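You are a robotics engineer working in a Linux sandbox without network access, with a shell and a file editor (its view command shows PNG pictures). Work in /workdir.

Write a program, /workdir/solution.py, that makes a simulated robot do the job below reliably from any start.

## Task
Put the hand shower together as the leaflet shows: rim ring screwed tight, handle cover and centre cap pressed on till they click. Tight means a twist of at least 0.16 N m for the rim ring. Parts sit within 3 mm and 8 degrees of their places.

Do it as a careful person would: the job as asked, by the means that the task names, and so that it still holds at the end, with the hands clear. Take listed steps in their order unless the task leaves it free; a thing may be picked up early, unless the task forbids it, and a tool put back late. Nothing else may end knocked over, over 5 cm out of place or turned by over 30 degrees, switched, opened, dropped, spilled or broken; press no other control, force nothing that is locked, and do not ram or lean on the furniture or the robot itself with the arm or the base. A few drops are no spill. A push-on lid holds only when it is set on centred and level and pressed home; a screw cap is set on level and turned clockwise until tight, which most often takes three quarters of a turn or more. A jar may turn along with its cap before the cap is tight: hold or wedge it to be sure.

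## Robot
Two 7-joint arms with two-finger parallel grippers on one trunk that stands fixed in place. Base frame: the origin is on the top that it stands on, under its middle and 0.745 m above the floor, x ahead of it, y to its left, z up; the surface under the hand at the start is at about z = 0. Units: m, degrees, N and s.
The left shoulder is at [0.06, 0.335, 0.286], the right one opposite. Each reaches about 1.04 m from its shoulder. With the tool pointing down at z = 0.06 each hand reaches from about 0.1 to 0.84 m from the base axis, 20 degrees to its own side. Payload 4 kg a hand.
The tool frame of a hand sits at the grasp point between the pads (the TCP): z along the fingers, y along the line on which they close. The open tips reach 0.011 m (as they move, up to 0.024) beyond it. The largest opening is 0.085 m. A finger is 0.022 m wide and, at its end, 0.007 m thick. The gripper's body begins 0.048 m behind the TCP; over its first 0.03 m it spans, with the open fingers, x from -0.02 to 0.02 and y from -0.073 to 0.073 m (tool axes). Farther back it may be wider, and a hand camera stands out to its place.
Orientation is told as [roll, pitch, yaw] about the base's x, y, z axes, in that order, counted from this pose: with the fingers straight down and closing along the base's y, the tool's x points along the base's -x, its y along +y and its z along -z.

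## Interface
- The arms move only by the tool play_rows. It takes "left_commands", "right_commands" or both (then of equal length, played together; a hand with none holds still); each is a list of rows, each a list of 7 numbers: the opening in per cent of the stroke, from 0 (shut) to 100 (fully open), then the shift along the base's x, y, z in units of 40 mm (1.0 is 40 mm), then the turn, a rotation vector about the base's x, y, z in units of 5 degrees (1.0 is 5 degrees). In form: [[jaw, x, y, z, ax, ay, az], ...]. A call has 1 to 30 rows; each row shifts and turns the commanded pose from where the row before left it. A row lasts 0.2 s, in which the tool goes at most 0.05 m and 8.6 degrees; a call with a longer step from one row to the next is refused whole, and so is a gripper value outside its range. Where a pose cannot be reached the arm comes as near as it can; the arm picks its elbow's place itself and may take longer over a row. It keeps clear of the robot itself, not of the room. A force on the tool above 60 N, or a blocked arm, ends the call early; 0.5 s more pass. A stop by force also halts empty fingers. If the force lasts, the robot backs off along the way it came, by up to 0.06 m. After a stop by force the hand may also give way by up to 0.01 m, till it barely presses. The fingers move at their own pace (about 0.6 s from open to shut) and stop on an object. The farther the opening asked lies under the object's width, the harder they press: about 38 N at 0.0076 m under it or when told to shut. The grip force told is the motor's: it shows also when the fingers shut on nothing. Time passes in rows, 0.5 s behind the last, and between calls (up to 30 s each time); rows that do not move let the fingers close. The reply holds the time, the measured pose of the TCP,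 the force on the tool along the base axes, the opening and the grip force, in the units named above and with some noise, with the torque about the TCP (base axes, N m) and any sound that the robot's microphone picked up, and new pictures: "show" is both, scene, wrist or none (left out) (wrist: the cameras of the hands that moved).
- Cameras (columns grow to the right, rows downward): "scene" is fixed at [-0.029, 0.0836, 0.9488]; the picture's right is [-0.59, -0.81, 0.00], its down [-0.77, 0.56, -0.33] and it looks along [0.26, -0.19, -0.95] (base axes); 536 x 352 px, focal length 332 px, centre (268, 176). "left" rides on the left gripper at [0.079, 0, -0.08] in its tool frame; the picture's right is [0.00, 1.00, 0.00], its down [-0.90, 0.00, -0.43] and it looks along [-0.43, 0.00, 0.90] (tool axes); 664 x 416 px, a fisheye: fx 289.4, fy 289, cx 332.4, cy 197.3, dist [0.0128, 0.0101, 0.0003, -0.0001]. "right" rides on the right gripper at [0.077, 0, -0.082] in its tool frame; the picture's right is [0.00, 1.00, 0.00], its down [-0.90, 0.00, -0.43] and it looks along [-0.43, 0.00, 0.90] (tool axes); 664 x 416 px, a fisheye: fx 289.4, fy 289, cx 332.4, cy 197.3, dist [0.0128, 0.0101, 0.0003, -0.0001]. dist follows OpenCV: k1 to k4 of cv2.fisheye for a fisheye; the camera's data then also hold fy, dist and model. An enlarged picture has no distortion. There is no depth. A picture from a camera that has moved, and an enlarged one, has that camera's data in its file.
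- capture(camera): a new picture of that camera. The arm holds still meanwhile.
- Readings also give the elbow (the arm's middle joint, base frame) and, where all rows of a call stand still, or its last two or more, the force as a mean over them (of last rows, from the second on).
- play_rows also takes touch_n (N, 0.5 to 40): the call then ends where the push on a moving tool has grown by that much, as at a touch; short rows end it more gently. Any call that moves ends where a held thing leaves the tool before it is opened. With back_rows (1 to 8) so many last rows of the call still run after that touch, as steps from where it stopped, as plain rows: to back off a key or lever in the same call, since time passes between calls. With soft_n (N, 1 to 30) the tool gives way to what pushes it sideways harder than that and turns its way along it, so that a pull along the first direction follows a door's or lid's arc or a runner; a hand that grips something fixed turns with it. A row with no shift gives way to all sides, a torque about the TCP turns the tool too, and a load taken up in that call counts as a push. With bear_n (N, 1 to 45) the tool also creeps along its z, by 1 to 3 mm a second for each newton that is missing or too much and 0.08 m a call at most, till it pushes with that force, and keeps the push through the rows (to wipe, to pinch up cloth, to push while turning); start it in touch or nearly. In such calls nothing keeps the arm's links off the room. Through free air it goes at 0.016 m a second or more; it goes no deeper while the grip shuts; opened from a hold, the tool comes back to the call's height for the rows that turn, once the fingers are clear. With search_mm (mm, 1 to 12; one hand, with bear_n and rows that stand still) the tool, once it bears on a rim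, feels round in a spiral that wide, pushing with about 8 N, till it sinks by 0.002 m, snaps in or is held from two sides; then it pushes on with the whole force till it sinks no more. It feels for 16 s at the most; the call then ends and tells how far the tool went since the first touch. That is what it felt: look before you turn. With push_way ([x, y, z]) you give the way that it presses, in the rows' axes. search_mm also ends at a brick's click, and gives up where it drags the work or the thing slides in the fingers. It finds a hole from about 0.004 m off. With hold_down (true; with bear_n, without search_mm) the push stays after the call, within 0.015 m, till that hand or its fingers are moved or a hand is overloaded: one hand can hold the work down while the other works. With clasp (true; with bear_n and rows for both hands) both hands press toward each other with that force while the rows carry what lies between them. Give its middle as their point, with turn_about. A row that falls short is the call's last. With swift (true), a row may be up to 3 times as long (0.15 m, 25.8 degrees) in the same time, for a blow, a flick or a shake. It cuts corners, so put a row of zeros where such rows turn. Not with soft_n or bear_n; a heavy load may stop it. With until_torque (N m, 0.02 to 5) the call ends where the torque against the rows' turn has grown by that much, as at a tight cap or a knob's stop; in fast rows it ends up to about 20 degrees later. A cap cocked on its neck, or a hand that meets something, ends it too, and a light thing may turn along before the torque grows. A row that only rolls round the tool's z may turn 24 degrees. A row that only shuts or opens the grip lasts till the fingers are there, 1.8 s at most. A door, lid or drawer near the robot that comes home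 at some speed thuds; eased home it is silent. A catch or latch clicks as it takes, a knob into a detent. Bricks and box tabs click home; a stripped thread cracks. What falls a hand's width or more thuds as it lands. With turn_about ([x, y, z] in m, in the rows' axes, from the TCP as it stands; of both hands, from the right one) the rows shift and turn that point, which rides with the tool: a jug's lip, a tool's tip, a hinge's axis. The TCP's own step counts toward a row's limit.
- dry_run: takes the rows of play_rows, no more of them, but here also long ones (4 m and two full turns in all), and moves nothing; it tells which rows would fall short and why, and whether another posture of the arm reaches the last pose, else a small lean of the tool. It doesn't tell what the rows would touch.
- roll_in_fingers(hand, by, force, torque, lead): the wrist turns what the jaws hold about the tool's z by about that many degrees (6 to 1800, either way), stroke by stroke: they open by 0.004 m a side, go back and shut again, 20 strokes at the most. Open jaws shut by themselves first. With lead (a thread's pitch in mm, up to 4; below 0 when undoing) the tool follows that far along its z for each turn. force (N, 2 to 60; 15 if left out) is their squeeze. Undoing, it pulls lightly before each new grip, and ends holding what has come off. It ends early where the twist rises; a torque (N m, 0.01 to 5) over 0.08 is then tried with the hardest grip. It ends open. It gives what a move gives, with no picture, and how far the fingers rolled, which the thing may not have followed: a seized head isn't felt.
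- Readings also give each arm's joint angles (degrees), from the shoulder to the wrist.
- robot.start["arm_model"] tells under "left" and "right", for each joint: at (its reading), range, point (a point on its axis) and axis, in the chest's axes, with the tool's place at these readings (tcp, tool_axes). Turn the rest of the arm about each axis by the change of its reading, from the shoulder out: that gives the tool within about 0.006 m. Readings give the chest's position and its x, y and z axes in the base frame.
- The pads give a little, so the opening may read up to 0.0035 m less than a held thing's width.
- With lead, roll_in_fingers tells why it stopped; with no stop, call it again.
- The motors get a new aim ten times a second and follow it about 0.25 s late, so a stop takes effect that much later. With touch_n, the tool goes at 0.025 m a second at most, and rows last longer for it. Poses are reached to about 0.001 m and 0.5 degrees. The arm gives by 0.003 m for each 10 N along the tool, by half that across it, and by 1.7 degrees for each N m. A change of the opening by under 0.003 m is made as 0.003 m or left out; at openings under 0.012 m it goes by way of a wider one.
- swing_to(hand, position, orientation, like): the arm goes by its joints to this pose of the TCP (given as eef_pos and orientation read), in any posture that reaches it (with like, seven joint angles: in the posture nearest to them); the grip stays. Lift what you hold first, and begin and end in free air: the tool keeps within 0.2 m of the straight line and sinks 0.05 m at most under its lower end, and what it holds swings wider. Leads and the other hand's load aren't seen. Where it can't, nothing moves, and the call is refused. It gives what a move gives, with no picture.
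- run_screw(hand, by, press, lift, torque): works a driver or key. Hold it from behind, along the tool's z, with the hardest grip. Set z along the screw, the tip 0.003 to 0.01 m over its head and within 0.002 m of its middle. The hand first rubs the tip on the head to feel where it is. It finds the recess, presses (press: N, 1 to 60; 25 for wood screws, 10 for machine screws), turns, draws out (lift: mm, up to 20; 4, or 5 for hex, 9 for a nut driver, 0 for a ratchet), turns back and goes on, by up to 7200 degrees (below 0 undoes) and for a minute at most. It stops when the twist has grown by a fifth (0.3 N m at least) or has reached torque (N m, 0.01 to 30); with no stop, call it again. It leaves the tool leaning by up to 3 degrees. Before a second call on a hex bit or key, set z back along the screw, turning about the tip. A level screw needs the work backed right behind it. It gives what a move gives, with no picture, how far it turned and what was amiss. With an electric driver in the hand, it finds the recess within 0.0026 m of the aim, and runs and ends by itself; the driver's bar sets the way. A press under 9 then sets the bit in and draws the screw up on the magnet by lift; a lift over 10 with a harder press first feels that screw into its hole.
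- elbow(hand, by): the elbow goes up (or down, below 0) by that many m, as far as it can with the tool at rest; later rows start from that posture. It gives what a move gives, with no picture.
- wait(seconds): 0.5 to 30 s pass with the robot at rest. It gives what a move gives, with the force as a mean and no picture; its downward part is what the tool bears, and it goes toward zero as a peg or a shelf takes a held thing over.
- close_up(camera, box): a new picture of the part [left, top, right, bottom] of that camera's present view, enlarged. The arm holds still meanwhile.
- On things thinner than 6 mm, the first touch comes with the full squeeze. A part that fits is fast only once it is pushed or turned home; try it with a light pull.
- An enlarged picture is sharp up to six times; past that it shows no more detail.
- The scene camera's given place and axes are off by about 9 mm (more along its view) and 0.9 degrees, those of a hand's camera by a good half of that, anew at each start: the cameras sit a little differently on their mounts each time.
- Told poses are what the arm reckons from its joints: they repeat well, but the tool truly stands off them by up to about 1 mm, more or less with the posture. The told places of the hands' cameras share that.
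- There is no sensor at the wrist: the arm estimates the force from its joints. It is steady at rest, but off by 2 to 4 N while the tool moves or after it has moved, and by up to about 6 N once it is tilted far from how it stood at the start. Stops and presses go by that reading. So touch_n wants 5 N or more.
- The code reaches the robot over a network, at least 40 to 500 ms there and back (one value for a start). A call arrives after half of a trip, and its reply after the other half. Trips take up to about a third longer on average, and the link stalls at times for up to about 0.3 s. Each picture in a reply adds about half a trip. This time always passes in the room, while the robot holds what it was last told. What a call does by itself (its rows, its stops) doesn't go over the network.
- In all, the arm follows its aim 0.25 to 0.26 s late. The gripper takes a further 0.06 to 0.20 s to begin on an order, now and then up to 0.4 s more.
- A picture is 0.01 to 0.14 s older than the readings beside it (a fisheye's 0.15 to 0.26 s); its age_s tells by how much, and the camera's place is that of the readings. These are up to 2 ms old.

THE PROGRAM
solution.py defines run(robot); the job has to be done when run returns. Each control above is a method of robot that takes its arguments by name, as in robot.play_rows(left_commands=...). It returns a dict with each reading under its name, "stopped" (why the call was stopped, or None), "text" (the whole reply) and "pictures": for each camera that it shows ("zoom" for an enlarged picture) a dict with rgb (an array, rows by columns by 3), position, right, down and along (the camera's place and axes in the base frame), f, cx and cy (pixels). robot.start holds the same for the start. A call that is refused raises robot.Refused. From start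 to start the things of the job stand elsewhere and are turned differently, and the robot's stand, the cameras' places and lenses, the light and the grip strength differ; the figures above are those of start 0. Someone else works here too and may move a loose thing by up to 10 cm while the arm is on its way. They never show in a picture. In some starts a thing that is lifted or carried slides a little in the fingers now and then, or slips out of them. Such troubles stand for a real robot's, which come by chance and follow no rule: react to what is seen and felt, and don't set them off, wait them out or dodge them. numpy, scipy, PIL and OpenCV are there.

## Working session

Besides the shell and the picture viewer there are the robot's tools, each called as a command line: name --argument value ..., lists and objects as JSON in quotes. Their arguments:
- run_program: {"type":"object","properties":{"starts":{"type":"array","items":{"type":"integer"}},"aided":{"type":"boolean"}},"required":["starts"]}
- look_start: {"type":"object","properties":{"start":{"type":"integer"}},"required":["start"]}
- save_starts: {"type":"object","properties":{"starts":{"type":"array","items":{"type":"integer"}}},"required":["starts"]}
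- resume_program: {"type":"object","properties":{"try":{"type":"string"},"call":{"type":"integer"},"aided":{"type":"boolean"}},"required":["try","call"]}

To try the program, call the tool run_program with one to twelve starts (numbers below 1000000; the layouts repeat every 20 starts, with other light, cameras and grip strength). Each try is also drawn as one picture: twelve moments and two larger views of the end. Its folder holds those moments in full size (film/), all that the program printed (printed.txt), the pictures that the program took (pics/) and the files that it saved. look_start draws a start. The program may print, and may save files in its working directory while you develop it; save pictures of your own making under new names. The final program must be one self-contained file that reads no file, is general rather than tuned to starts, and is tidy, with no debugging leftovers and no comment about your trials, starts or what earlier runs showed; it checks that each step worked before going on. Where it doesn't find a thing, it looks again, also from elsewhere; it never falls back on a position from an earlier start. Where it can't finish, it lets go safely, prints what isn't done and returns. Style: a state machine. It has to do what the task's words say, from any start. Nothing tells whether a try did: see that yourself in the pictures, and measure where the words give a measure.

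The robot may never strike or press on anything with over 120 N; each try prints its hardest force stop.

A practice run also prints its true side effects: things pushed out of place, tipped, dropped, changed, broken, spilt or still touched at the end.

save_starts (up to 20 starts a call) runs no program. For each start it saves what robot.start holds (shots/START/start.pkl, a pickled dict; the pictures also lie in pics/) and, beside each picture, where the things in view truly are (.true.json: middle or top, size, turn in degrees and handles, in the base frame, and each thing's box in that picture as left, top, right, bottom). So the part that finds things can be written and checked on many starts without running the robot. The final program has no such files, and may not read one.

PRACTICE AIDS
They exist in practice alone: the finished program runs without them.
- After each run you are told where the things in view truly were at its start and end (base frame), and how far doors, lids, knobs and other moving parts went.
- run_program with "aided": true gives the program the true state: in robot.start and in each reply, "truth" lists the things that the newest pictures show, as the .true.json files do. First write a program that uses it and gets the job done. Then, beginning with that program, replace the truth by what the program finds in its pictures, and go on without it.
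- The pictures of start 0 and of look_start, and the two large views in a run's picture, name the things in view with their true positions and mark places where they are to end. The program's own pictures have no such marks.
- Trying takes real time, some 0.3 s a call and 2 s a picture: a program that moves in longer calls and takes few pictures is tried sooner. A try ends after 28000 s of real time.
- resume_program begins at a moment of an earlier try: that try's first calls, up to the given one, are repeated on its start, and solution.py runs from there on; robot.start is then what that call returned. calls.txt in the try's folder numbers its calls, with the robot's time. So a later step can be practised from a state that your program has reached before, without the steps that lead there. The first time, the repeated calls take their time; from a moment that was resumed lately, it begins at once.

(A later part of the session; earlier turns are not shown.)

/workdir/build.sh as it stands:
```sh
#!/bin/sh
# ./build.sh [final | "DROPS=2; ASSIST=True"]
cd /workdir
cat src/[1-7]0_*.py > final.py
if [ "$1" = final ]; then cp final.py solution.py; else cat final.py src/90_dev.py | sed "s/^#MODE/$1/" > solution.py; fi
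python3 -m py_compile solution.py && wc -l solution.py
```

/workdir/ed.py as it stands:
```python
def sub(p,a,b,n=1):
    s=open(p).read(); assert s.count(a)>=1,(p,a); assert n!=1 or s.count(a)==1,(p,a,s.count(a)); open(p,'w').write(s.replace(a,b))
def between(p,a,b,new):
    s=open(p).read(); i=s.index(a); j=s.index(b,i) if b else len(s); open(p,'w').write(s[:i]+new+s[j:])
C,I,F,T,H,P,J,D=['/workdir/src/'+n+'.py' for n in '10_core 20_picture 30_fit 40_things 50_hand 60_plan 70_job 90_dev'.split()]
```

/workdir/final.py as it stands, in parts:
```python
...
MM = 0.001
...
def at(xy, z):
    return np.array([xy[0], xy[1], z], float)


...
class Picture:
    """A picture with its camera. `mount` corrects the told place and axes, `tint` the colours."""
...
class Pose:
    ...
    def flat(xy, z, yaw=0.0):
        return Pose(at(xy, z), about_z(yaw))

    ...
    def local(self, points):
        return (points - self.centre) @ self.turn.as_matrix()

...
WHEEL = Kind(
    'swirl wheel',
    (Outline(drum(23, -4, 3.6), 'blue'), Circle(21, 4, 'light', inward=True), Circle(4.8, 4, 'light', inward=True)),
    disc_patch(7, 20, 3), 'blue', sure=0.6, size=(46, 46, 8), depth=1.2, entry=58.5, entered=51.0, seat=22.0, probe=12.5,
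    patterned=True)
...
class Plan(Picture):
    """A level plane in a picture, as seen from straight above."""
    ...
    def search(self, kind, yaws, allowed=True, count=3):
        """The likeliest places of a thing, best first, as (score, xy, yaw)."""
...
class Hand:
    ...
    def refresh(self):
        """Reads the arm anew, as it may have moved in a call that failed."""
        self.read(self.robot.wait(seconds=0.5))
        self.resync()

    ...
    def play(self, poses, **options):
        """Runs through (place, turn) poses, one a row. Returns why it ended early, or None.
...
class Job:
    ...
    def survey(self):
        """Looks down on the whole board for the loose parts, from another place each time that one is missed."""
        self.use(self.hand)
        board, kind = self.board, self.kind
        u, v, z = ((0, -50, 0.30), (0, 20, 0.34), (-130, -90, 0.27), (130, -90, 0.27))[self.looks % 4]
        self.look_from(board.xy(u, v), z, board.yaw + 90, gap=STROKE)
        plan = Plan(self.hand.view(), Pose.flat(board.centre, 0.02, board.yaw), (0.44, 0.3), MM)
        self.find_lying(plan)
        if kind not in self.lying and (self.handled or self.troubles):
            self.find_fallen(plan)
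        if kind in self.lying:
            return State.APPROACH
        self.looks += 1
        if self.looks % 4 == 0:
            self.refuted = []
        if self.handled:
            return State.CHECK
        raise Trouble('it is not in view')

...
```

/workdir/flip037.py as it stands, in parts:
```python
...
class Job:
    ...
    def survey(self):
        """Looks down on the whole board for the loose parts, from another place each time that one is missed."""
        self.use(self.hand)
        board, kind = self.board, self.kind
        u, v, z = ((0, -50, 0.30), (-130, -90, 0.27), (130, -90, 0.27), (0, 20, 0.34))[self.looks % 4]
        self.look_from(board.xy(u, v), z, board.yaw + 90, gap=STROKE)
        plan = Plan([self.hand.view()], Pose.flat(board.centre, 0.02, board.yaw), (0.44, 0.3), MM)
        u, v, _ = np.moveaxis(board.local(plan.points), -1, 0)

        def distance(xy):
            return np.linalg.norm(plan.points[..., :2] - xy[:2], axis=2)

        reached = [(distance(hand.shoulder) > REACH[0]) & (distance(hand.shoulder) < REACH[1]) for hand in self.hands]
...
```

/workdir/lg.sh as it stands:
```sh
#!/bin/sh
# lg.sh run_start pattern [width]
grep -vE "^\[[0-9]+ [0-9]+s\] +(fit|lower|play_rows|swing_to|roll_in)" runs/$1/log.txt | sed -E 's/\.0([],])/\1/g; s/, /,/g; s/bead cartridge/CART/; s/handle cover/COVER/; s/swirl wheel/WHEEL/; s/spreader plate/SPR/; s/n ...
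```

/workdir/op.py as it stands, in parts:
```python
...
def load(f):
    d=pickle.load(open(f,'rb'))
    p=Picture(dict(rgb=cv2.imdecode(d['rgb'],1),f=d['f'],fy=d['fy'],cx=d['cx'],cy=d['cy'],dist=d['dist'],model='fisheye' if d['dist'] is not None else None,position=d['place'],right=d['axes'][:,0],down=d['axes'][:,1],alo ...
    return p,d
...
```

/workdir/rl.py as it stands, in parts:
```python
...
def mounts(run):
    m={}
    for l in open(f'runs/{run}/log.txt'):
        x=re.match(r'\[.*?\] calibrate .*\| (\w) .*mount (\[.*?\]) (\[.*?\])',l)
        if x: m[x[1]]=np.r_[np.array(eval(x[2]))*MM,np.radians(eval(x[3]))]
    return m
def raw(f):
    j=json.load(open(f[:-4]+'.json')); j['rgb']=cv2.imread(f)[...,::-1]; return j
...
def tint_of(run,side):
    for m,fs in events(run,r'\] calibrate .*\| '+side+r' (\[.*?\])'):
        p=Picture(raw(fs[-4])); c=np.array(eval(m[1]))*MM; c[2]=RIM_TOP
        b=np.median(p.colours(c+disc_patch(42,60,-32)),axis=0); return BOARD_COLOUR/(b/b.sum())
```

```bash
cd /workdir; r=$(ls runs | tail -1); ./lg.sh $r . 220 | head -40; grep " lower" runs/$r/log.txt | cut -c1-150
```

```text
[15 105s] calibrate CART -> None | l [235.9,-23.2,89.4] hd 21 gap 85.3 mount [-3.2,-3.6,2.9] [0.22,-0.12,-0.04] TRUE [395,49,9] tilt 113 yaw -90.0
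[15 105s] find_board CART -> SURVEY | l [235.9,-23.2,89.4] hd 21 gap 85.3  TRUE [395,49,9] tilt 113 yaw -90.0
[17 110s] survey CART -> APPROACH | l [210.9,-59.7,299.2] hd 0 gap 85.3 {'bead c': [217,163]} TRUE [395,49,9] tilt 113 yaw -90.0
[17 110s]   SURVEY d005 CART WRONG got [217,163] yaw 90 true [395,49,9] tilt 113 yaw -90.0
[28 142s] calibrate CART -> None | r [235.9,-20.2,90.3] hd 145 gap 85.3 mount [5.6,-1,2.9] [-0.17,0.21,-0.16] TRUE [395,49,9] tilt 113 yaw -90.0
[32 150s]   INSPECT d010 CART ok views 2 got None None true [395,49,9] 113 body [-73,155]
[32 150s] approach CART -> !! it is not where it was seen | r [267.5,144.1,115.1] hd 90 gap 85.3  TRUE [395,49,9] tilt 113 yaw -90.0
[34 155s] recover CART -> APPROACH | r [267.5,144.3,115.1] hd 90 gap 85.3  TRUE [395,49,9] tilt 113 yaw -90.0
[34 155s] approach CART -> SURVEY | r [267.5,144.3,115.1] hd 90 gap 85.3  TRUE [395,49,9] tilt 113 yaw -90.0
[36 158s] survey CART -> APPROACH | r [209.9,-59.2,299.5] hd 0 gap 85.3 {'bead c': [240,-121]} TRUE [395,49,9] tilt 113 yaw -90.0
[36 158s]   SURVEY d013 CART WRONG got [240,-121] yaw -90 true [395,49,9] tilt 113 yaw -90.0
[40 168s]   INSPECT d014 CART ok views 2 got None None true [395,49,9] 113 body [-73,155]
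[40 168s] approach CART -> !! it is not where it was seen | r [240.1,-120.8,114.7] hd 30 gap 85.3  TRUE [395,49,9] tilt 113 yaw -90.0
[42 172s] recover CART -> APPROACH | r [240.1,-120.6,114.7] hd 30 gap 85.3  TRUE [395,49,9] tilt 113 yaw -90.0
[42 172s] approach CART -> SURVEY | r [240.1,-120.6,114.7] hd 30 gap 85.3  TRUE [395,49,9] tilt 113 yaw -90.0
[44 175s] survey CART -> APPROACH | r [169,70.2,269.9] hd -0 gap 85.3 {'bead c': [215,165]} TRUE [395,49,9] tilt 113 yaw -90.0
[44 175s]   SURVEY d017 CART WRONG got [215,165] yaw 90 true [395,49,9] tilt 113 yaw -90.0
[48 187s]   INSPECT d018 CART ok views 2 got None None true [395,49,9] 113 body [-73,155]
[48 187s] approach CART -> !! it is not where it was seen | r [264.4,144.2,115.5] hd 90 gap 85.3  TRUE [395,49,9] tilt 113 yaw -90.0
[50 192s] recover CART -> APPROACH | r [264.3,144.2,115.4] hd 90 gap 85.3  TRUE [395,49,9] tilt 113 yaw -90.0
[50 192s] approach CART -> SURVEY | r [264.3,144.2,115.4] hd 90 gap 85.3  TRUE [395,49,9] tilt 113 yaw -90.0
[52 195s] survey CART -> APPROACH | r [212.8,-132.7,270.3] hd 0 gap 85.3 {'bead c': [216,162]} TRUE [395,49,9] tilt 113 yaw -90.0
[52 195s]   SURVEY d021 CART WRONG got [216,162] yaw 90 true [395,49,9] tilt 113 yaw -90.0
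[56 208s]   INSPECT d022 CART ok views 2 got None None true [395,49,9] 113 body [-73,155]
[56 208s] approach CART -> !! it is not where it was seen | r [216,163,115.4] hd 30 gap 85.3  TRUE [395,49,9] tilt 113 yaw -90.0
[58 212s] recover CART -> APPROACH | r [216.1,163,115.4] hd 30 gap 85.3  TRUE [395,49,9] tilt 113 yaw -90.0
[58 212s] approach CART -> SURVEY | r [216.1,163,115.4] hd 30 gap 85.3  TRUE [395,49,9] tilt 113 yaw -90.0
[60 216s] survey CART -> APPROACH | r [279.9,-59.3,340.4] hd 0 gap 85.3 {'bead c': [393,48]} TRUE [395,49,9] tilt 113 yaw -90.0
[60 216s]   SURVEY d025 CART ok got [393,48] yaw -90 true [395,49,9] tilt 113 yaw -90.0
[62 224s]   INSPECT d026 CART ok views 1 got [395.4,50.2,8.5] 0 true [395,49,9] 113 body [-73,155]
[62 224s] approach CART -> PICK | r [392.1,49.3,104.6] hd 180 gap 85.3 grasp right hd -181 tips 12.5 cost 33.7 TRUE [395,49,9] tilt 113 yaw -90.0
[72 239s] pick CART -> SET_ASIDE | r [391.2,50,105] hd 179 gap 79.2 held [-3.6,-0,-17.7] tilt 0.1 yaw 90.2 TRUE [395,49,87] tilt 114 yaw -90.0
[78 251s] set_aside CART -> APPROACH | r [321,49.9,104.8] hd 60 gap 85.3  TRUE [320,48,21] tilt 127 yaw 151.0
[80 255s]   INSPECT d028 CART ok views 1 got [319.7,48.7,20.5] 0 true [320,48,21] 127 body [-72,80]
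[80 255s] approach CART -> PICK | r [318.7,46.5,104.3] hd 150 gap 85.3 grasp right hd 151 tips 16.5 cost 1.3 TRUE [320,48,21] tilt 127 yaw 151.0
[90 269s] pick CART -> ALIGN | r [319,48.2,105.5] hd 150 gap 16.8 held [-0,0,-21.4] tilt 0.0 yaw 0.0 TRUE [320,48,84] tilt 127 yaw 151.0
[92 272s] find_seat CART -> None | r [288.7,-191.9,105.7] hd 90 gap 16.8 seat [241,-120.6,24.5] TRUE [289,-193,84] tilt 126 yaw 90.0
[93 272s] measure_held CART -> True | r [288.7,-191.9,105.7] hd 90 gap 16.8 held [-0,-0.2,-21.7] tilt 0.1 yaw 0.3 TRUE [288,-193,84] tilt 126 yaw 90.0
[100 284s] insert CART -> CHECK | r [240.6,-120.6,105.4] hd 89 gap 26.4  TRUE [241,-122,24] tilt 124 yaw 89.0
[105 294s] feel_top CART -> -0.3 | r [241,-120,56.6] hd 89 gap 0.0  TRUE [241,-122,24] tilt 124 yaw 89.0
[69 234s]       lower from [392.0, 49.8, 41.6] to 25.7: touch=False at [391.6, 50.0, 25.8] tips 15.2
[76 248s]       lower from [321.2, 50.2, 59.4] to 22.1: touch=True at [320.9, 49.7, 38.2] tips 25.1 part z 20.5
[87 265s]       lower from [319.3, 49.2, 56.7] to 41.3: touch=False at [319.6, 48.7, 41.7] tips 17.4
[98 282s]       lower from [241.0, -120.7, 68.9] to 43.2: touch=True at [240.4, -120.6, 47.3] tips 22.5 part z 25.6
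[105 294s]       lower from [241.1, -120.4, 94.6] to 51.9: touch=True at [241.0, -120.0, 56.6] tips 31.9
```

```bash
cd /workdir && python3 - <<'EOF'
from ed import *
sub(J,"((0, -50, 0.30), (-130, -90, 0.27), (130, -90, 0.27), (0, 20, 0.34))","((0, -50, 0.30), (0, 20, 0.34), (-130, -90, 0.27), (130, -90, 0.27))")
EOF
./build.sh; rm -rf src_041; cp -r src src_041; python3 -m pyflakes final.py 2>/dev/null | head
```

```text
1880 solution.py
```

run_program --starts '[124,125,126,127,128,129,130,131,132,133,134,135]' --aided true

```text
start 124: the program ran to its end; ended at 629 s after 331 calls; force stops 0; side effects: none; picture: runs/042_start124/film.png
truly, at the start (base frame, m): bead cartridge middle [0.433, -0.344, 0.021], turned -52.0 degrees; swirl wheel middle [0.253, 0.153, 0.014], turned -97.0 degrees; spreader plate middle [0.27, -0.091, 0.016], turned 27.0 degrees; nozzle plate middle [0.299, 0.009, 0.018], turned -67.0 degrees; rim seal middle [0.177, -0.014, 0.022], turned -45.0 degrees; handle cover middle [0.57, -0.272, 0.019], turned 126.0 degrees; rim ring middle [0.33, -0.254, 0.019], turned 75.0 degrees; centre cap middle [0.395, -0.108, 0.018], turned 7.0 degrees; hand shower leaflet middle [0.55, 0.041, 0.133], turned -45.0 degrees; shower body middle [0.376, -0.178, 0.033], turned -45.0 degrees; hand shower board middle [0.368, -0.141, 0.015], turned -45.0 degrees
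truly, at the end (base frame, m): bead cartridge middle [0.396, -0.198, 0.024], turned -44.0 degrees; swirl wheel middle [0.329, -0.132, 0.022], turned -169.0 degrees; spreader plate middle [0.328, -0.131, 0.03], turned -6.0 degrees; nozzle plate middle [0.329, -0.131, 0.04], turned -156.0 degrees; rim seal middle [0.329, -0.131, 0.034], turned -128.0 degrees; handle cover middle [0.397, -0.199, 0.03], turned 135.0 degrees; rim ring middle [0.329, -0.131, 0.043], turned 120.0 degrees; centre cap middle [0.329, -0.131, 0.053], turned 74.0 degrees
The hand shower is assembled.

start 125: the program ran to its end; ended at 588 s after 333 calls; force stops 0; side effects: none; picture: runs/042_start125/film.png
truly, at the start (base frame, m): bead cartridge middle [0.494, -0.391, 0.02], turned 137.0 degrees; swirl wheel middle [0.17, 0.074, 0.015], turned -132.0 degrees; spreader plate middle [0.244, -0.104, 0.016], turned 91.0 degrees; nozzle plate middle [0.363, -0.045, 0.018], turned -64.0 degrees; rim seal middle [0.177, -0.014, 0.022], turned -45.0 degrees; handle cover middle [0.528, -0.302, 0.019], turned -106.0 degrees; rim ring middle [0.385, -0.335, 0.019], turned 128.0 degrees; centre cap middle [0.503, -0.171, 0.018], turned -150.0 degrees; hand shower leaflet middle [0.53, 0.048, 0.133], turned -47.0 degrees; shower body middle [0.376, -0.178, 0.033], turned -45.0 degrees; hand shower board middle [0.368, -0.141, 0.015], turned -45.0 degrees
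truly, at the end (base frame, m): bead cartridge middle [0.397, -0.198, 0.025], turned 135.0 degrees; swirl wheel middle [0.329, -0.131, 0.022], turned 111.0 degrees; spreader plate middle [0.329, -0.131, 0.03], turned 53.0 degrees; nozzle plate middle [0.329, -0.131, 0.04], turned 175.0 degrees; rim seal middle [0.329, -0.131, 0.034], turned -131.0 degrees; handle cover middle [0.397, -0.199, 0.03], turned 135.0 degrees; rim ring middle [0.329, -0.131, 0.043], turned -178.0 degrees; centre cap middle [0.329, -0.131, 0.053], turned -25.0 degrees
The hand shower is assembled.

start 126: the program ran to its end; ended at 642 s after 325 calls; force stops 0; side effects: none; picture: runs/042_start126/film.png
truly, at the start (base frame, m): bead cartridge middle [0.45, -0.197, 0.021], turned 120.0 degrees; swirl wheel middle [0.229, 0.1, 0.016], turned 36.0 degrees; spreader plate middle [0.346, -0.087, 0.016], turned -121.0 degrees; nozzle plate middle [0.198, -0.161, 0.018], turned -64.0 degrees; rim seal middle [0.141, -0.05, 0.022], turned -45.0 degrees; handle cover middle [0.508, -0.299, 0.019], turned -104.0 degrees; rim ring middle [0.374, -0.374, 0.019], turned 72.0 degrees; centre cap middle [0.268, -0.254, 0.018], turned 56.0 degrees; hand shower leaflet middle [0.516, -0.004, 0.133], turned -46.0 degrees; hand shower board middle [0.332, -0.177, 0.015], turned -45.0 degrees; shower body middle [0.341, -0.214, 0.033], turned -45.0 degrees; blue pyjama top middle [0.759, -0.315, 0.039], its own corners (two of the hem, then the upper outer ends) [[0.743, -0.503, 0.002], [0.946, -0.299, 0.002], [0.824, -0.281, 0.047], [0.723, -0.375, 0.047]], the middle of its top edge [0.831, -0.385, 0.047], 43% lying open
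truly, at the end (base frame, m): bead cartridge middle [0.362, -0.235, 0.025], turned 135.0 degrees; swirl wheel middle [0.294, -0.166, 0.022], turned -143.0 degrees; spreader plate middle [0.294, -0.166, 0.03], turned -128.0 degrees; nozzle plate middle [0.294, -0.166, 0.04], turned -8.0 degrees; rim seal middle [0.294, -0.165, 0.034], turned -51.0 degrees; handle cover middle [0.362, -0.234, 0.03], turned 135.0 degrees; rim ring middle [0.294, -0.166, 0.043], turned 179.0 degrees; centre cap middle [0.294, -0.166, 0.053], turned 136.0 degrees
The hand shower is assembled.

start 127: the program ran to its end; ended at 632 s after 302 calls; force stops 0; side effects: none; picture: runs/042_start127/film.png
truly, at the start (base frame, m): bead cartridge middle [0.471, -0.153, 0.021], turned 137.0 degrees; swirl wheel middle [0.24, 0.102, 0.016], turned 148.0 degrees; spreader plate middle [0.192, -0.118, 0.016], turned 153.0 degrees; nozzle plate middle [0.32, -0.244, 0.018], turned -48.0 degrees; rim seal middle [0.177, -0.014, 0.022], turned -45.0 degrees; handle cover middle [0.436, -0.349, 0.019], turned 88.0 degrees; rim ring middle [0.34, -0.011, 0.019], turned -68.0 degrees; centre cap middle [0.258, -0.186, 0.018], turned 163.0 degrees; hand shower leaflet middle [0.547, 0.022, 0.133], turned -45.0 degrees; shower body middle [0.376, -0.178, 0.033], turned -45.0 degrees; hand shower board middle [0.368, -0.141, 0.015], turned -45.0 degrees; blue pyjama top middle [0.794, -0.28, 0.039], its own corners (two of the hem, then the upper outer ends) [[0.778, -0.468, 0.002], [0.981, -0.263, 0.002], [0.859, -0.246, 0.047], [0.758, -0.34, 0.047]], the middle of its top edge [0.866, -0.35, 0.047], 43% lying open
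truly, at the end (base frame, m): bead cartridge middle [0.398, -0.199, 0.024], turned 135.0 degrees; swirl wheel middle [0.33, -0.131, 0.022], turned 55.0 degrees; spreader plate middle [0.329, -0.131, 0.03], turned 110.0 degrees; nozzle plate middle [0.329, -0.131, 0.04], turned 17.0 degrees; rim seal middle [0.33, -0.131, 0.034], turned -141.0 degrees; handle cover middle [0.397, -0.199, 0.03], turned 135.0 degrees; rim ring middle [0.329, -0.131, 0.043], turned -93.0 degrees; centre cap middle [0.329, -0.131, 0.053], turned 171.0 degrees
The hand shower is assembled.

start 128: the program ran to its end; ended at 656 s after 347 calls; force stops 0; side effects: none; picture: runs/042_start128/film.png
truly, at the start (base frame, m): bead cartridge middle [0.345, -0.268, 0.02], turned -15.0 degrees; swirl wheel middle [0.269, 0.137, 0.015], turned 88.0 degrees; spreader plate middle [0.299, -0.028, 0.016], turned 110.0 degrees; nozzle plate middle [0.387, -0.064, 0.018], turned 154.0 degrees; rim seal middle [0.177, -0.014, 0.022], turned -45.0 degrees; handle cover middle [0.498, -0.146, 0.019], turned 28.0 degrees; rim ring middle [0.563, -0.248, 0.019], turned 148.0 degrees; centre cap middle [0.433, -0.337, 0.018], turned -10.0 degrees; hand shower leaflet middle [0.544, 0.035, 0.133], turned -45.0 degrees; shower body middle [0.376, -0.178, 0.033], turned -45.0 degrees; hand shower board middle [0.368, -0.141, 0.015], turned -45.0 degrees; blue pyjama top middle [0.794, -0.28, 0.039], its own corners (two of the hem, then the upper outer ends) [[0.778, -0.468, 0.002], [0.981, -0.263, 0.002], [0.859, -0.246, 0.047], [0.758, -0.34, 0.047]], the middle of its top edge [0.866, -0.35, 0.047], 43% lying open
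truly, at the end (base frame, m): swirl wheel middle [0.329, -0.131, 0.022], turned 164.0 degrees; spreader plate middle [0.329, -0.131, 0.03], turned 74.0 degrees; nozzle plate middle [0.329, -0.131, 0.04], turned 116.0 degrees; rim seal middle [0.33, -0.131, 0.034], turned -77.0 degrees; handle cover middle [0.397, -0.199, 0.03], turned 135.0 degrees; rim ring middle [0.329, -0.131, 0.043], turned -139.0 degrees; centre cap middle [0.329, -0.131, 0.053], turned 87.0 degrees
spreader plate: the fingers did not close on it
spreader plate: it is not where it was seen
The hand shower is assembled.

start 129: the program ran to its end; ended at 718 s after 347 calls; force stops 0; side effects: none; picture: runs/042_start129/film.png
truly, at the start (base frame, m): bead cartridge middle [0.389, -0.279, 0.021], turned -45.0 degrees; swirl wheel middle [0.282, 0.141, 0.011], turned 1.0 degrees; spreader plate middle [0.443, -0.084, 0.016], turned -46.0 degrees; nozzle plate middle [0.312, -0.035, 0.018], turned -156.0 degrees; rim seal middle [0.177, -0.014, 0.022], turned -45.0 degrees; handle cover middle [0.599, -0.261, 0.019], turned 177.0 degrees; rim ring middle [0.22, -0.1, 0.019], turned -152.0 degrees; centre cap middle [0.409, -0.052, 0.018], turned 60.0 degrees; hand shower leaflet middle [0.546, 0.038, 0.133], turned -45.0 degrees; shower body middle [0.376, -0.178, 0.033], turned -45.0 degrees; hand shower board middle [0.368, -0.141, 0.015], turned -45.0 degrees
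truly, at the end (base frame, m): swirl wheel middle [0.329, -0.131, 0.022], turned 171.0 degrees; spreader plate middle [0.33, -0.131, 0.03], turned 95.0 degrees; nozzle plate middle [0.329, -0.131, 0.04], turned 113.0 degrees; rim seal middle [0.329, -0.132, 0.034], turned -156.0 degrees; handle cover middle [0.397, -0.199, 0.03], turned 135.0 degrees; rim ring middle [0.329, -0.131, 0.043], turned 136.0 degrees; centre cap middle [0.329, -0.131, 0.053], turned 53.0 degrees
swirl wheel: the fingers did not close on it
swirl wheel: it is not where it was seen
swirl wheel: it is not where it was seen
The hand shower is assembled.

start 130: the program ran to its end; ended at 609 s after 353 calls; force stops 0; side effects: none; picture: runs/042_start130/film.png
truly, at the start (base frame, m): bead cartridge middle [0.313, -0.26, 0.02], turned 27.0 degrees; swirl wheel middle [0.245, 0.134, 0.016], turned -104.0 degrees; spreader plate middle [0.296, -0.021, 0.016], turned -163.0 degrees; nozzle plate middle [0.432, -0.115, 0.018], turned 108.0 degrees; rim seal middle [0.177, -0.014, 0.022], turned -45.0 degrees; handle cover middle [0.26, -0.204, 0.019], turned 28.0 degrees; rim ring middle [0.411, -0.329, 0.019], turned 70.0 degrees; centre cap middle [0.353, -0.298, 0.018], turned 156.0 degrees; hand shower leaflet middle [0.542, 0.035, 0.133], turned -43.0 degrees; shower body middle [0.376, -0.178, 0.033], turned -45.0 degrees; hand shower board middle [0.368, -0.141, 0.015], turned -45.0 degrees; blue pyjama top middle [0.794, -0.28, 0.039], its own corners (two of the hem, then the upper outer ends) [[0.778, -0.468, 0.002], [0.981, -0.263, 0.002], [0.859, -0.246, 0.047], [0.758, -0.34, 0.047]], the middle of its top edge [0.866, -0.35, 0.047], 43% lying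 open
truly, at the end (base frame, m): nozzle plate middle [0.329, -0.13, 0.04], turned 21.0 degrees; rim seal middle [0.329, -0.13, 0.034], turned -85.0 degrees; handle cover middle [0.397, -0.198, 0.03], turned -45.0 degrees; rim ring middle [0.329, -0.13, 0.043], turned 122.0 degrees; centre cap middle [0.329, -0.13, 0.053], turned -121.0 degrees
handle cover: it slipped out of the fingers
rim seal: it slipped out of the fingers
The hand shower is assembled.

start 131: the program ran to its end; ended at 797 s after 422 calls; force stops 0; side effects: none; picture: runs/042_start131/film.png
truly, at the start (base frame, m): bead cartridge middle [0.59, -0.248, 0.021], turned -180.0 degrees; swirl wheel middle [0.227, 0.098, 0.016], turned -111.0 degrees; spreader plate middle [0.254, -0.203, 0.016], turned 77.0 degrees; nozzle plate middle [0.401, -0.05, 0.018], turned -157.0 degrees; rim seal middle [0.177, -0.014, 0.022], turned -45.0 degrees; handle cover middle [0.552, -0.33, 0.019], turned 145.0 degrees; rim ring middle [0.454, -0.345, 0.019], turned 5.0 degrees; centre cap middle [0.341, -0.24, 0.018], turned -16.0 degrees; hand shower leaflet middle [0.52, 0.046, 0.133], turned -46.0 degrees; shower body middle [0.376, -0.178, 0.033], turned -45.0 degrees; hand shower board middle [0.368, -0.141, 0.015], turned -45.0 degrees
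truly, at the end (base frame, m): nozzle plate middle [0.329, -0.13, 0.04], turned 131.0 degrees; rim seal middle [0.329, -0.13, 0.034], turned -65.0 degrees; handle cover middle [0.397, -0.198, 0.03], turned 135.0 degrees; rim ring middle [0.329, -0.13, 0.043], turned 49.0 degrees; centre cap middle [0.329, -0.13, 0.053], turned 75.0 degrees
spreader plate: it slipped out of the fingers
spreader plate: it slipped out of the fingers
rim seal: it slipped out of the fingers
rim seal: the fingers met something on their way down
rim seal: the fingers met something on their way down
centre cap: the fingers did not close on it
centre cap: it is not where it was seen
The hand shower is assembled.

start 132: the program ran to its end; ended at 663 s after 372 calls; force stops 0; side effects: none; picture: runs/042_start132/film.png
truly, at the start (base frame, m): bead cartridge middle [0.309, -0.328, 0.02], turned 25.0 degrees; swirl wheel middle [0.132, -0.163, 0.015], turned 152.0 degrees; spreader plate middle [0.254, -0.012, 0.016], turned -119.0 degrees; nozzle plate middle [0.351, -0.063, 0.018], turned 61.0 degrees; rim seal middle [0.215, 0.065, 0.022], turned -90.0 degrees; handle cover middle [0.152, -0.248, 0.019], turned 63.0 degrees; rim ring middle [0.329, -0.217, 0.019], turned -144.0 degrees; centre cap middle [0.293, -0.107, 0.018], turned -20.0 degrees; hand shower leaflet middle [0.499, -0.175, 0.133], turned -90.0 degrees; blue pyjama top middle [0.464, -0.56, 0.039], its own corners (two of the hem, then the upper outer ends) [[0.32, -0.681, 0.002], [0.608, -0.68, 0.002], [0.534, -0.581, 0.047], [0.396, -0.576, 0.047]], the middle of its top edge [0.465, -0.66, 0.047], 43% lying open; folded pyjama top middle [0.464, -0.572, 0.01], turned -91.0 degrees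; hand shower board middle [0.26, -0.16, 0.015], turned -90.0 degrees; shower body middle [0.24, -0.192, 0.033], turned -90.0 degrees
truly, at the end (base frame, m): swirl wheel middle [0.24, -0.126, 0.022], turned 124.0 degrees; spreader plate middle [0.24, -0.126, 0.03], turned -160.0 degrees; nozzle plate middle [0.24, -0.126, 0.04], turned 2.0 degrees; rim seal middle [0.241, -0.126, 0.034], turned -129.0 degrees; handle cover middle [0.24, -0.222, 0.03], turned -90.0 degrees; rim ring middle [0.24, -0.126, 0.043], turned 175.0 degrees; centre cap middle [0.24, -0.126, 0.053], turned -4.0 degrees; blue pyjama top middle [0.464, -0.56, 0.039], its own corners (two of the hem, then the upper outer ends) [[0.32, -0.681, 0.002], [0.608, -0.68, 0.002], [0.534, -0.581, 0.047], [0.396, -0.576, 0.047]], the middle of its top edge [0.465, -0.66, 0.047], 43% lying open; folded pyjama top middle [0.464, -0.572, 0.01], turned -91.0 degrees
bead cartridge: it slipped out of the fingers
swirl wheel: it slipped out of the fingers
swirl wheel: it slipped out of the fingers
swirl wheel: it slipped out of the fingers
The hand shower is assembled.

start 133: the program ran to its end; ended at 566 s after 302 calls; force stops 0; side effects: none; picture: runs/042_start133/film.png
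truly, at the start (base frame, m): bead cartridge middle [0.35, -0.283, 0.021], turned -152.0 degrees; swirl wheel middle [0.358, 0.177, 0.016], turned -25.0 degrees; spreader plate middle [0.161, -0.07, 0.016], turned 163.0 degrees; nozzle plate middle [0.33, -0.089, 0.018], turned 159.0 degrees; rim seal middle [0.215, 0.165, 0.022], turned -90.0 degrees; handle cover middle [0.16, 0.062, 0.019], turned 35.0 degrees; rim ring middle [0.33, -0.165, 0.019], turned -90.0 degrees; centre cap middle [0.183, -0.292, 0.018], turned -73.0 degrees; hand shower leaflet middle [0.51, -0.06, 0.133], turned -90.0 degrees; blue pyjama top middle [0.464, -0.46, 0.039], its own corners (two of the hem, then the upper outer ends) [[0.32, -0.581, 0.002], [0.608, -0.58, 0.002], [0.534, -0.481, 0.047], [0.396, -0.476, 0.047]], the middle of its top edge [0.465, -0.56, 0.047], 43% lying open; folded pyjama top middle [0.464, -0.472, 0.01], turned -91.0 degrees; hand shower board middle [0.26, -0.06, 0.015], turned -90.0 degrees; shower body middle [0.24, -0.092, 0.033], turned -90.0 degrees
truly, at the end (base frame, m): bead cartridge middle [0.241, -0.121, 0.025], turned -89.0 degrees; swirl wheel middle [0.24, -0.026, 0.022], turned -73.0 degrees; spreader plate middle [0.24, -0.026, 0.03], turned -84.0 degrees; nozzle plate middle [0.24, -0.026, 0.04], turned 77.0 degrees; rim seal middle [0.239, -0.025, 0.034], turned -94.0 degrees; handle cover middle [0.24, -0.122, 0.03], turned 91.0 degrees; rim ring middle [0.24, -0.026, 0.043], turned -129.0 degrees; centre cap middle [0.24, -0.026, 0.053], turned -52.0 degrees; blue pyjama top middle [0.464, -0.46, 0.039], its own corners (two of the hem, then the upper outer ends) [[0.32, -0.581, 0.002], [0.608, -0.58, 0.002], [0.534, -0.481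, 0.047], [0.396, -0.476, 0.047]], the middle of its top edge [0.465, -0.56, 0.047], 43% lying open; folded pyjama top middle [0.464, -0.472, 0.01], turned -91.0 degrees
The hand shower is assembled.

start 134: the program ran to its end; ended at 623 s after 314 calls; force stops 0; side effects: none; picture: runs/042_start134/film.png
truly, at the start (base frame, m): bead cartridge middle [0.467, -0.396, 0.021], turned -77.0 degrees; swirl wheel middle [0.191, 0.078, 0.016], turned 52.0 degrees; spreader plate middle [0.508, -0.185, 0.016], turned 160.0 degrees; nozzle plate middle [0.388, -0.095, 0.018], turned -134.0 degrees; rim seal middle [0.177, -0.014, 0.022], turned -45.0 degrees; handle cover middle [0.22, -0.169, 0.019], turned -141.0 degrees; rim ring middle [0.352, -0.267, 0.019], turned 147.0 degrees; centre cap middle [0.286, -0.05, 0.018], turned -6.0 degrees; hand shower leaflet middle [0.529, 0.036, 0.133], turned -45.0 degrees; shower body middle [0.376, -0.178, 0.033], turned -45.0 degrees; hand shower board middle [0.368, -0.141, 0.015], turned -45.0 degrees
truly, at the end (base frame, m): bead cartridge middle [0.398, -0.199, 0.024], turned -45.0 degrees; swirl wheel middle [0.329, -0.131, 0.022], turned 86.0 degrees; spreader plate middle [0.329, -0.131, 0.03], turned 105.0 degrees; nozzle plate middle [0.328, -0.131, 0.04], turned -151.0 degrees; rim seal middle [0.329, -0.131, 0.034], turned -137.0 degrees; handle cover middle [0.397, -0.199, 0.03], turned -45.0 degrees; rim ring middle [0.328, -0.131, 0.043], turned -156.0 degrees; centre cap middle [0.328, -0.131, 0.053], turned 3.0 degrees
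The hand shower is assembled.

start 135: the program ran to its end; ended at 388 s after 189 calls; force stops 0; side effects: none; picture: runs/042_start135/film.png
truly, at the start (base frame, m): bead cartridge middle [0.493, -0.176, 0.021], turned -162.0 degrees; swirl wheel middle [0.274, 0.136, 0.014], turned 114.0 degrees; spreader plate middle [0.197, -0.11, 0.016], turned 73.0 degrees; nozzle plate middle [0.361, -0.054, 0.018], turned 13.0 degrees; rim seal middle [0.177, -0.014, 0.022], turned -45.0 degrees; handle cover middle [0.503, -0.387, 0.019], turned 130.0 degrees; rim ring middle [0.327, -0.276, 0.019], turned 148.0 degrees; centre cap middle [0.556, -0.352, 0.018], turned -12.0 degrees; hand shower leaflet middle [0.557, 0.023, 0.133], turned -44.0 degrees; shower body middle [0.376, -0.178, 0.033], turned -45.0 degrees; hand shower board middle [0.368, -0.141, 0.015], turned -45.0 degrees
truly, at the end (base frame, m): swirl wheel middle [0.325, 0.158, 0.004], turned 95.0 degrees; spreader plate middle [0.197, -0.11, 0.016], turned 73.0 degrees; nozzle plate middle [0.361, -0.054, 0.018], turned 13.0 degrees; rim seal middle [0.177, -0.014, 0.022], turned -45.0 degrees; handle cover middle [0.397, -0.199, 0.03], turned 135.0 degrees; rim ring middle [0.327, -0.276, 0.019], turned 148.0 degrees; centre cap middle [0.556, -0.352, 0.018], turned -12.0 degrees
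swirl wheel: the fingers did not close on it
swirl wheel: it is not where it was seen
swirl wheel: it is not where it was seen
swirl wheel: it is not in view
swirl wheel: it is not in view
swirl wheel: it is not in view
swirl wheel: it is not where it was seen
swirl wheel: it is not in view
swirl wheel: it is not in view
swirl wheel: it is not in view
swirl wheel: it is not in view
swirl wheel: it is not where it was seen
swirl wheel: it is not in view
swirl wheel: it is not in view
swirl wheel: it is not in view
Not done: swirl wheel, spreader plate, nozzle plate, rim seal, rim ring, centre cap
```

```bash
cd /workdir; ./lg.sh 042_start135 "WHEEL" 230 | grep -vE "recover|-> SURVEY" | head -44; ls runs/042_start135 | grep -E "confirm|approach_swirl" | tr '\n' ' '
```

```text
[104 207s]   INSPECT d015 WHEEL ok views 2 got [273.3,135.8,14.1] 28 true [274,136,14] 28 body [-227,150]
[104 207s] approach WHEEL -> APPROACH | r [220.1,102.6,115] hd -40 gap 85.3 grasp left hd 225 tips 9.7 cost 9.9 TRUE [274,136,14] tilt 28 yaw 114.0
[111 238s]   INSPECT d018 WHEEL ok views 2 got [273.4,135.8,14] 28 true [274,136,14] 28 body [-227,150]
[111 238s] approach WHEEL -> PICK | l [322.6,114.7,115] hd -135 gap 85.3 grasp left hd 225 tips 9.5 cost 4.8 TRUE [274,136,14] tilt 28 yaw 114.0
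[120 265s] pick WHEEL -> !! the fingers did not close on it | l [274.9,136.5,35.6] hd -135 gap 55.1  TRUE [325,158,4] tilt 0 yaw 95.0
[127 274s]   INSPECT d021 WHEEL ok views 2 got None None true [325,158,4] 0 body [-206,202]
[127 274s] approach WHEEL -> !! it is not where it was seen | l [273.7,136.5,114.9] hd -75 gap 85.3 grasp left hd 225 tips 9.5 cost 4.8 TRUE [325,158,4] tilt 0 yaw 95.0
[131 291s] survey WHEEL -> APPROACH | l [332.3,-177,299.4] hd 45 gap 85.3 {'spread': [199,-109],'nozzle': [361,-53],'rim se': [175,-13],'rim ri': [325,-276],'centre': [555,-353],'swirl ': [328,-130]} TRUE [325,158,4] tilt 0 yaw 95
[133 296s] approach WHEEL -> !! it is not where it was seen | l [329.2,-131.2,103.7] hd -20 gap 85.3 grasp left hd 225 tips 9.5 cost 4.8 TRUE [325,158,4] tilt 0 yaw 95.0
[137 301s] survey WHEEL -> !! it is not in view | l [380.6,-127.3,340.2] hd 45 gap 85.3 {'spread': [199,-109],'nozzle': [360,-53],'rim se': [177,-13],'rim ri': [326,-277],'centre': [555,-353]} TRUE [325,158,4] tilt 0 yaw 95.0
[141 308s] survey WHEEL -> !! it is not in view | l [211.4,-112.6,270.3] hd 45 gap 85.3 {'spread': [197,-109],'rim se': [175,-13],'rim ri': [327,-277],'centre': [347,-50]} TRUE [325,158,4] tilt 0 yaw 95.0
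[145 314s] survey WHEEL -> !! it is not in view | l [366.8,-242.9,269.9] hd 45 gap 85.3 {'spread': [199,-109],'nozzle': [360,-52],'rim se': [176,-12],'rim ri': [326,-275],'centre': [556,-353]} TRUE [325,158,4] tilt 0 yaw 95.0
[149 320s] survey WHEEL -> APPROACH | l [331.9,-176.4,299.8] hd 45 gap 85.3 {'spread': [198,-109],'nozzle': [361,-53],'rim se': [175,-13],'rim ri': [325,-276],'centre': [556,-354],'swirl ': [328,-130]} TRUE [325,158,4] tilt 0 yaw 
[151 324s] approach WHEEL -> !! it is not where it was seen | l [328.4,-130.8,104.9] hd -20 gap 85.3 grasp left hd 225 tips 9.5 cost 4.8 TRUE [325,158,4] tilt 0 yaw 95.0
[155 330s] survey WHEEL -> !! it is not in view | l [331.8,-177,300] hd 45 gap 85.3 {'spread': [199,-109],'nozzle': [361,-53],'rim se': [176,-12],'rim ri': [326,-275],'centre': [556,-354]} TRUE [325,158,4] tilt 0 yaw 95.0
[159 335s] survey WHEEL -> !! it is not in view | l [381.5,-127,340.7] hd 45 gap 85.3 {'spread': [199,-109],'nozzle': [360,-53],'rim se': [177,-13],'rim ri': [326,-277],'centre': [555,-353]} TRUE [325,158,4] tilt 0 yaw 95.0
[163 342s] survey WHEEL -> !! it is not in view | l [211.7,-112.4,269.9] hd 45 gap 85.3 {'spread': [197,-109],'rim se': [176,-14],'rim ri': [327,-276],'centre': [368,-67]} TRUE [325,158,4] tilt 0 yaw 95.0
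[167 348s] survey WHEEL -> !! it is not in view | l [366.6,-243.2,269.4] hd 45 gap 85.3 {'spread': [199,-110],'nozzle': [360,-52],'rim se': [175,-13],'rim ri': [325,-275],'centre': [555,-353]} TRUE [325,158,4] tilt 0 yaw 95.0
[171 353s] survey WHEEL -> APPROACH | l [331.6,-176.1,299.8] hd 45 gap 85.3 {'spread': [198,-109],'nozzle': [361,-53],'rim se': [175,-13],'rim ri': [325,-276],'centre': [555,-353],'swirl ': [328,-130]} TRUE [325,158,4] tilt 0 yaw 
[173 358s] approach WHEEL -> !! it is not where it was seen | l [328.3,-130.9,104.8] hd -20 gap 85.3 grasp left hd 225 tips 9.5 cost 4.8 TRUE [325,158,4] tilt 0 yaw 95.0
[177 363s] survey WHEEL -> !! it is not in view | l [331.9,-176.2,300.5] hd 45 gap 85.3 {'spread': [199,-109],'nozzle': [361,-53],'rim se': [176,-12],'rim ri': [325,-276],'centre': [556,-354]} TRUE [325,158,4] tilt 0 yaw 95.0
[181 369s] survey WHEEL -> !! it is not in view | l [380.8,-127.6,340] hd 45 gap 85.3 {'spread': [199,-109],'nozzle': [360,-53],'rim se': [177,-13],'rim ri': [325,-276],'centre': [555,-353]} TRUE [325,158,4] tilt 0 yaw 95.0
[185 375s] survey WHEEL -> !! it is not in view | l [211.2,-112.2,269.6] hd 45 gap 85.3 {'spread': [197,-109],'rim se': [175,-13],'rim ri': [327,-276],'centre': [346,-51]} TRUE [325,158,4] tilt 0 yaw 95.0
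[189 388s] finish WHEEL -> None | l [265.6,580.5,360.2] hd 50 gap 85.3  TRUE [325,158,4] tilt 0 yaw 95.0
o016_approach_swirlw.jpg o017_approach_swirlw.jpg o019_approach_swirlw.jpg o020_approach_swirlw.jpg o022_approach_swirlw.jpg o023_approach_swirlw.jpg o024_approach_swirlw.jpg o025_approach_swirlw.jpg o026_approach_swirlw.jpg 
```

View /workdir/runs/042_start135/film.png

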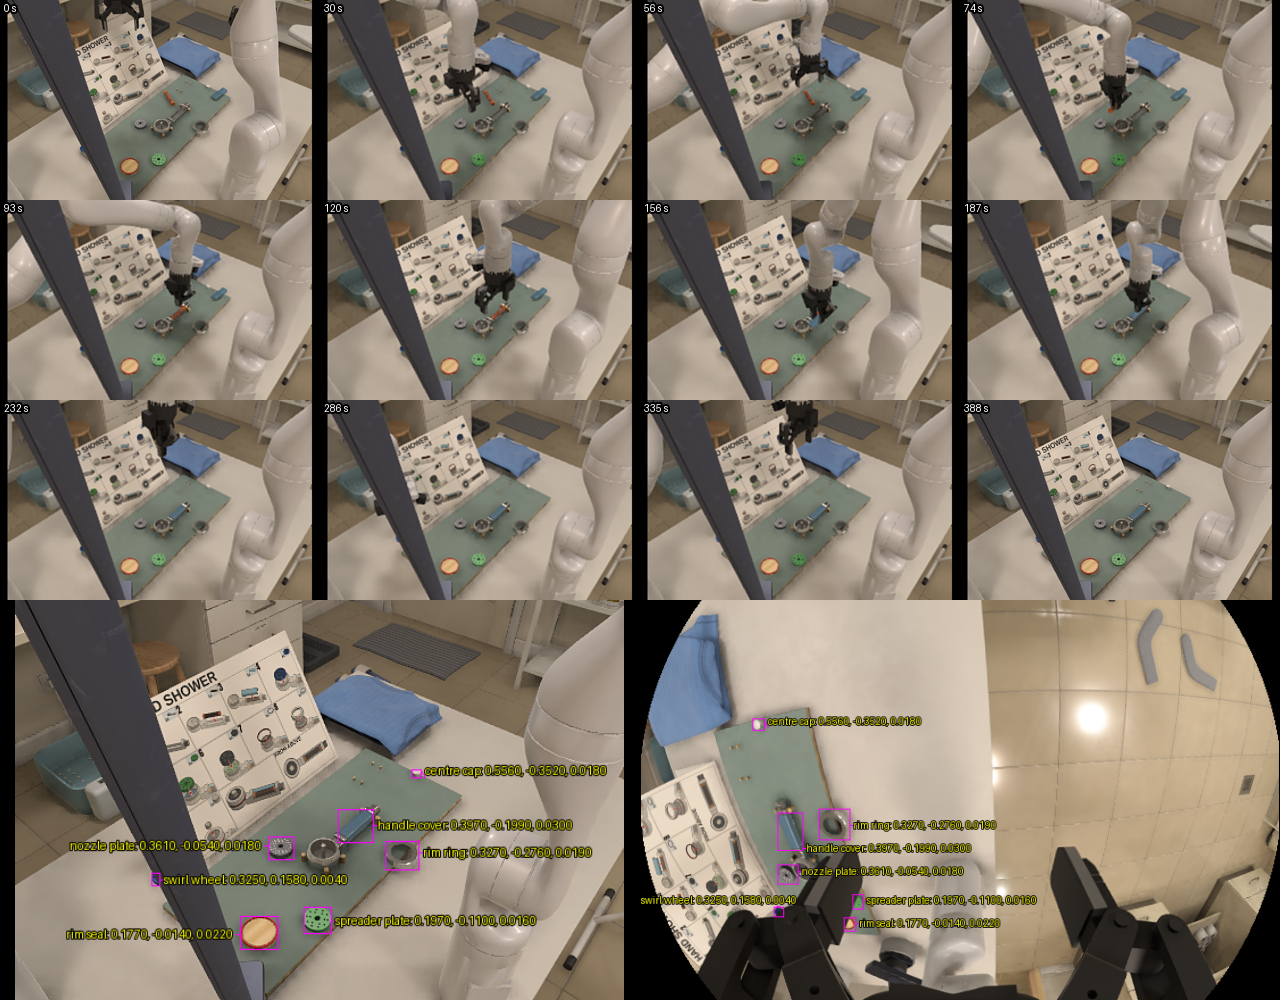

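```bash
cd /workdir && cat > t32.py <<'EOF'
from t30 import *
run='042_start135'; M=mounts(run); tint=tint_of(run,'l'); ims=[]
board=Pose.flat((.368,-.141),0,-45)
fs=[f for f in sorted(glob.glob(f'runs/{run}/pics/*_left.png'))][-4:]
for f in fs:
    p=Picture(raw(f),M['l'],tint); plan=Plan(p,Pose.flat(board.centre,.02,board.yaw),(.44,.3),MM)
    print(f,[(round(s,2),mm(board.local(at(xy,0))[:2],0)) for s,xy,y in plan.search(WHEEL,[0.],True,4)])
    ims.append(np.clip(plan.rgb[...,::-1],0,255).astype(np.uint8))
cv2.imwrite('v/c.png',cv2.resize(np.vstack([np.hstack(ims[:2]),np.hstack(ims[2:])]),None,fx=.8,fy=.8,interpolation=cv2.INTER_AREA))
import json
for s in range(100,120):
    t={x['name']:x for f in glob.glob(f'shots/{s}/pics/*scene*.true.json') for x in (lambda j: j if isinstance(j,list) else j.get('things',[]))(json.load(open(f)))}
    if 'hand shower leaflet' in t and 'hand shower board' in t:
        b=t['hand shower board']; l=t['hand shower leaflet']; B=Pose.flat(b.get('centre',b.get('middle')),0,b['yaw'])
        print(s,mm(B.local(np.array(l['centre']))[:2],0),round(l['yaw']-b['yaw']),l.get('size'),end=' | ')
EOF
python3 t32.py
```

```text
runs/042_start135/pics/203_left.png [(0.1, [316.0, 115.0]), (0.1, [306.0, 80.0]), (0.08, [337.0, 82.0]), (0.06, [384.0, 69.0])]
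runs/042_start135/pics/209_left.png [(0.11, [316.0, 111.0]), (0.1, [306.0, 81.0]), (0.09, [340.0, 84.0]), (0.07, [386.0, 69.0])]
runs/042_start135/pics/213_left.png [(0.76, [-235.0, 179.0]), (0.09, [310.0, 174.0]), (0.08, [311.0, 149.0]), (0.07, [-209.0, 180.0])]
runs/042_start135/pics/218_left.png [(0.1, [340.0, 85.0]), (0.05, [361.0, 71.0]), (0.04, [307.0, 79.0]), (0.04, [323.0, 53.0])]
100 [-19.0, 246.0] 0 [0.42, 0.193, 0.265] | 101 [-17.0, 246.0] -2 [0.42, 0.193, 0.265] | 102 [18.0, 250.0] -1 [0.42, 0.193, 0.265] | 103 [12.0, 254.0] -1 [0.42, 0.193, 0.265] | 104 [0.0, 257.0] 0 [0.42, 0.193, 0.265] | 105 [-19.0, 248.0] -1 [0.42, 0.193, 0.265] | 106 [8.0, 252.0] -1 [0.42, 0.193, 0.265] | 107 [11.0, 242.0] 0 [0.42, 0.193, 0.265] | 108 [0.0, 249.0] 0 [0.42, 0.193, 0.265] | 109 [-1.0, 252.0] 0 [0.42, 0.193, 0.265] | 110 [-1.0, 247.0] 2 [0.42, 0.193, 0.265] | 111 [-25.0, 240.0] -1 [0.42, 0.193, 0.265] | 112 [15.0, 239.0] 0 [0.42, 0.193, 0.265] | 113 [0.0, 250.0] 0 [0.42, 0.193, 0.265] | 114 [-11.0, 239.0] 0 [0.42, 0.193, 0.265] | 115 [18.0, 250.0] 1 [0.42, 0.193, 0.265] | 116 [15.0, 245.0] -1 [0.42, 0.193, 0.265] | 117 [-21.0, 241.0] 0 [0.42, 0.193, 0.265] | 118 [0.0, 249.0] 0 [0.42, 0.193, 0.265] | 119 [-9.0, 248.0] 1 [0.42, 0.193, 0.265] | 
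```

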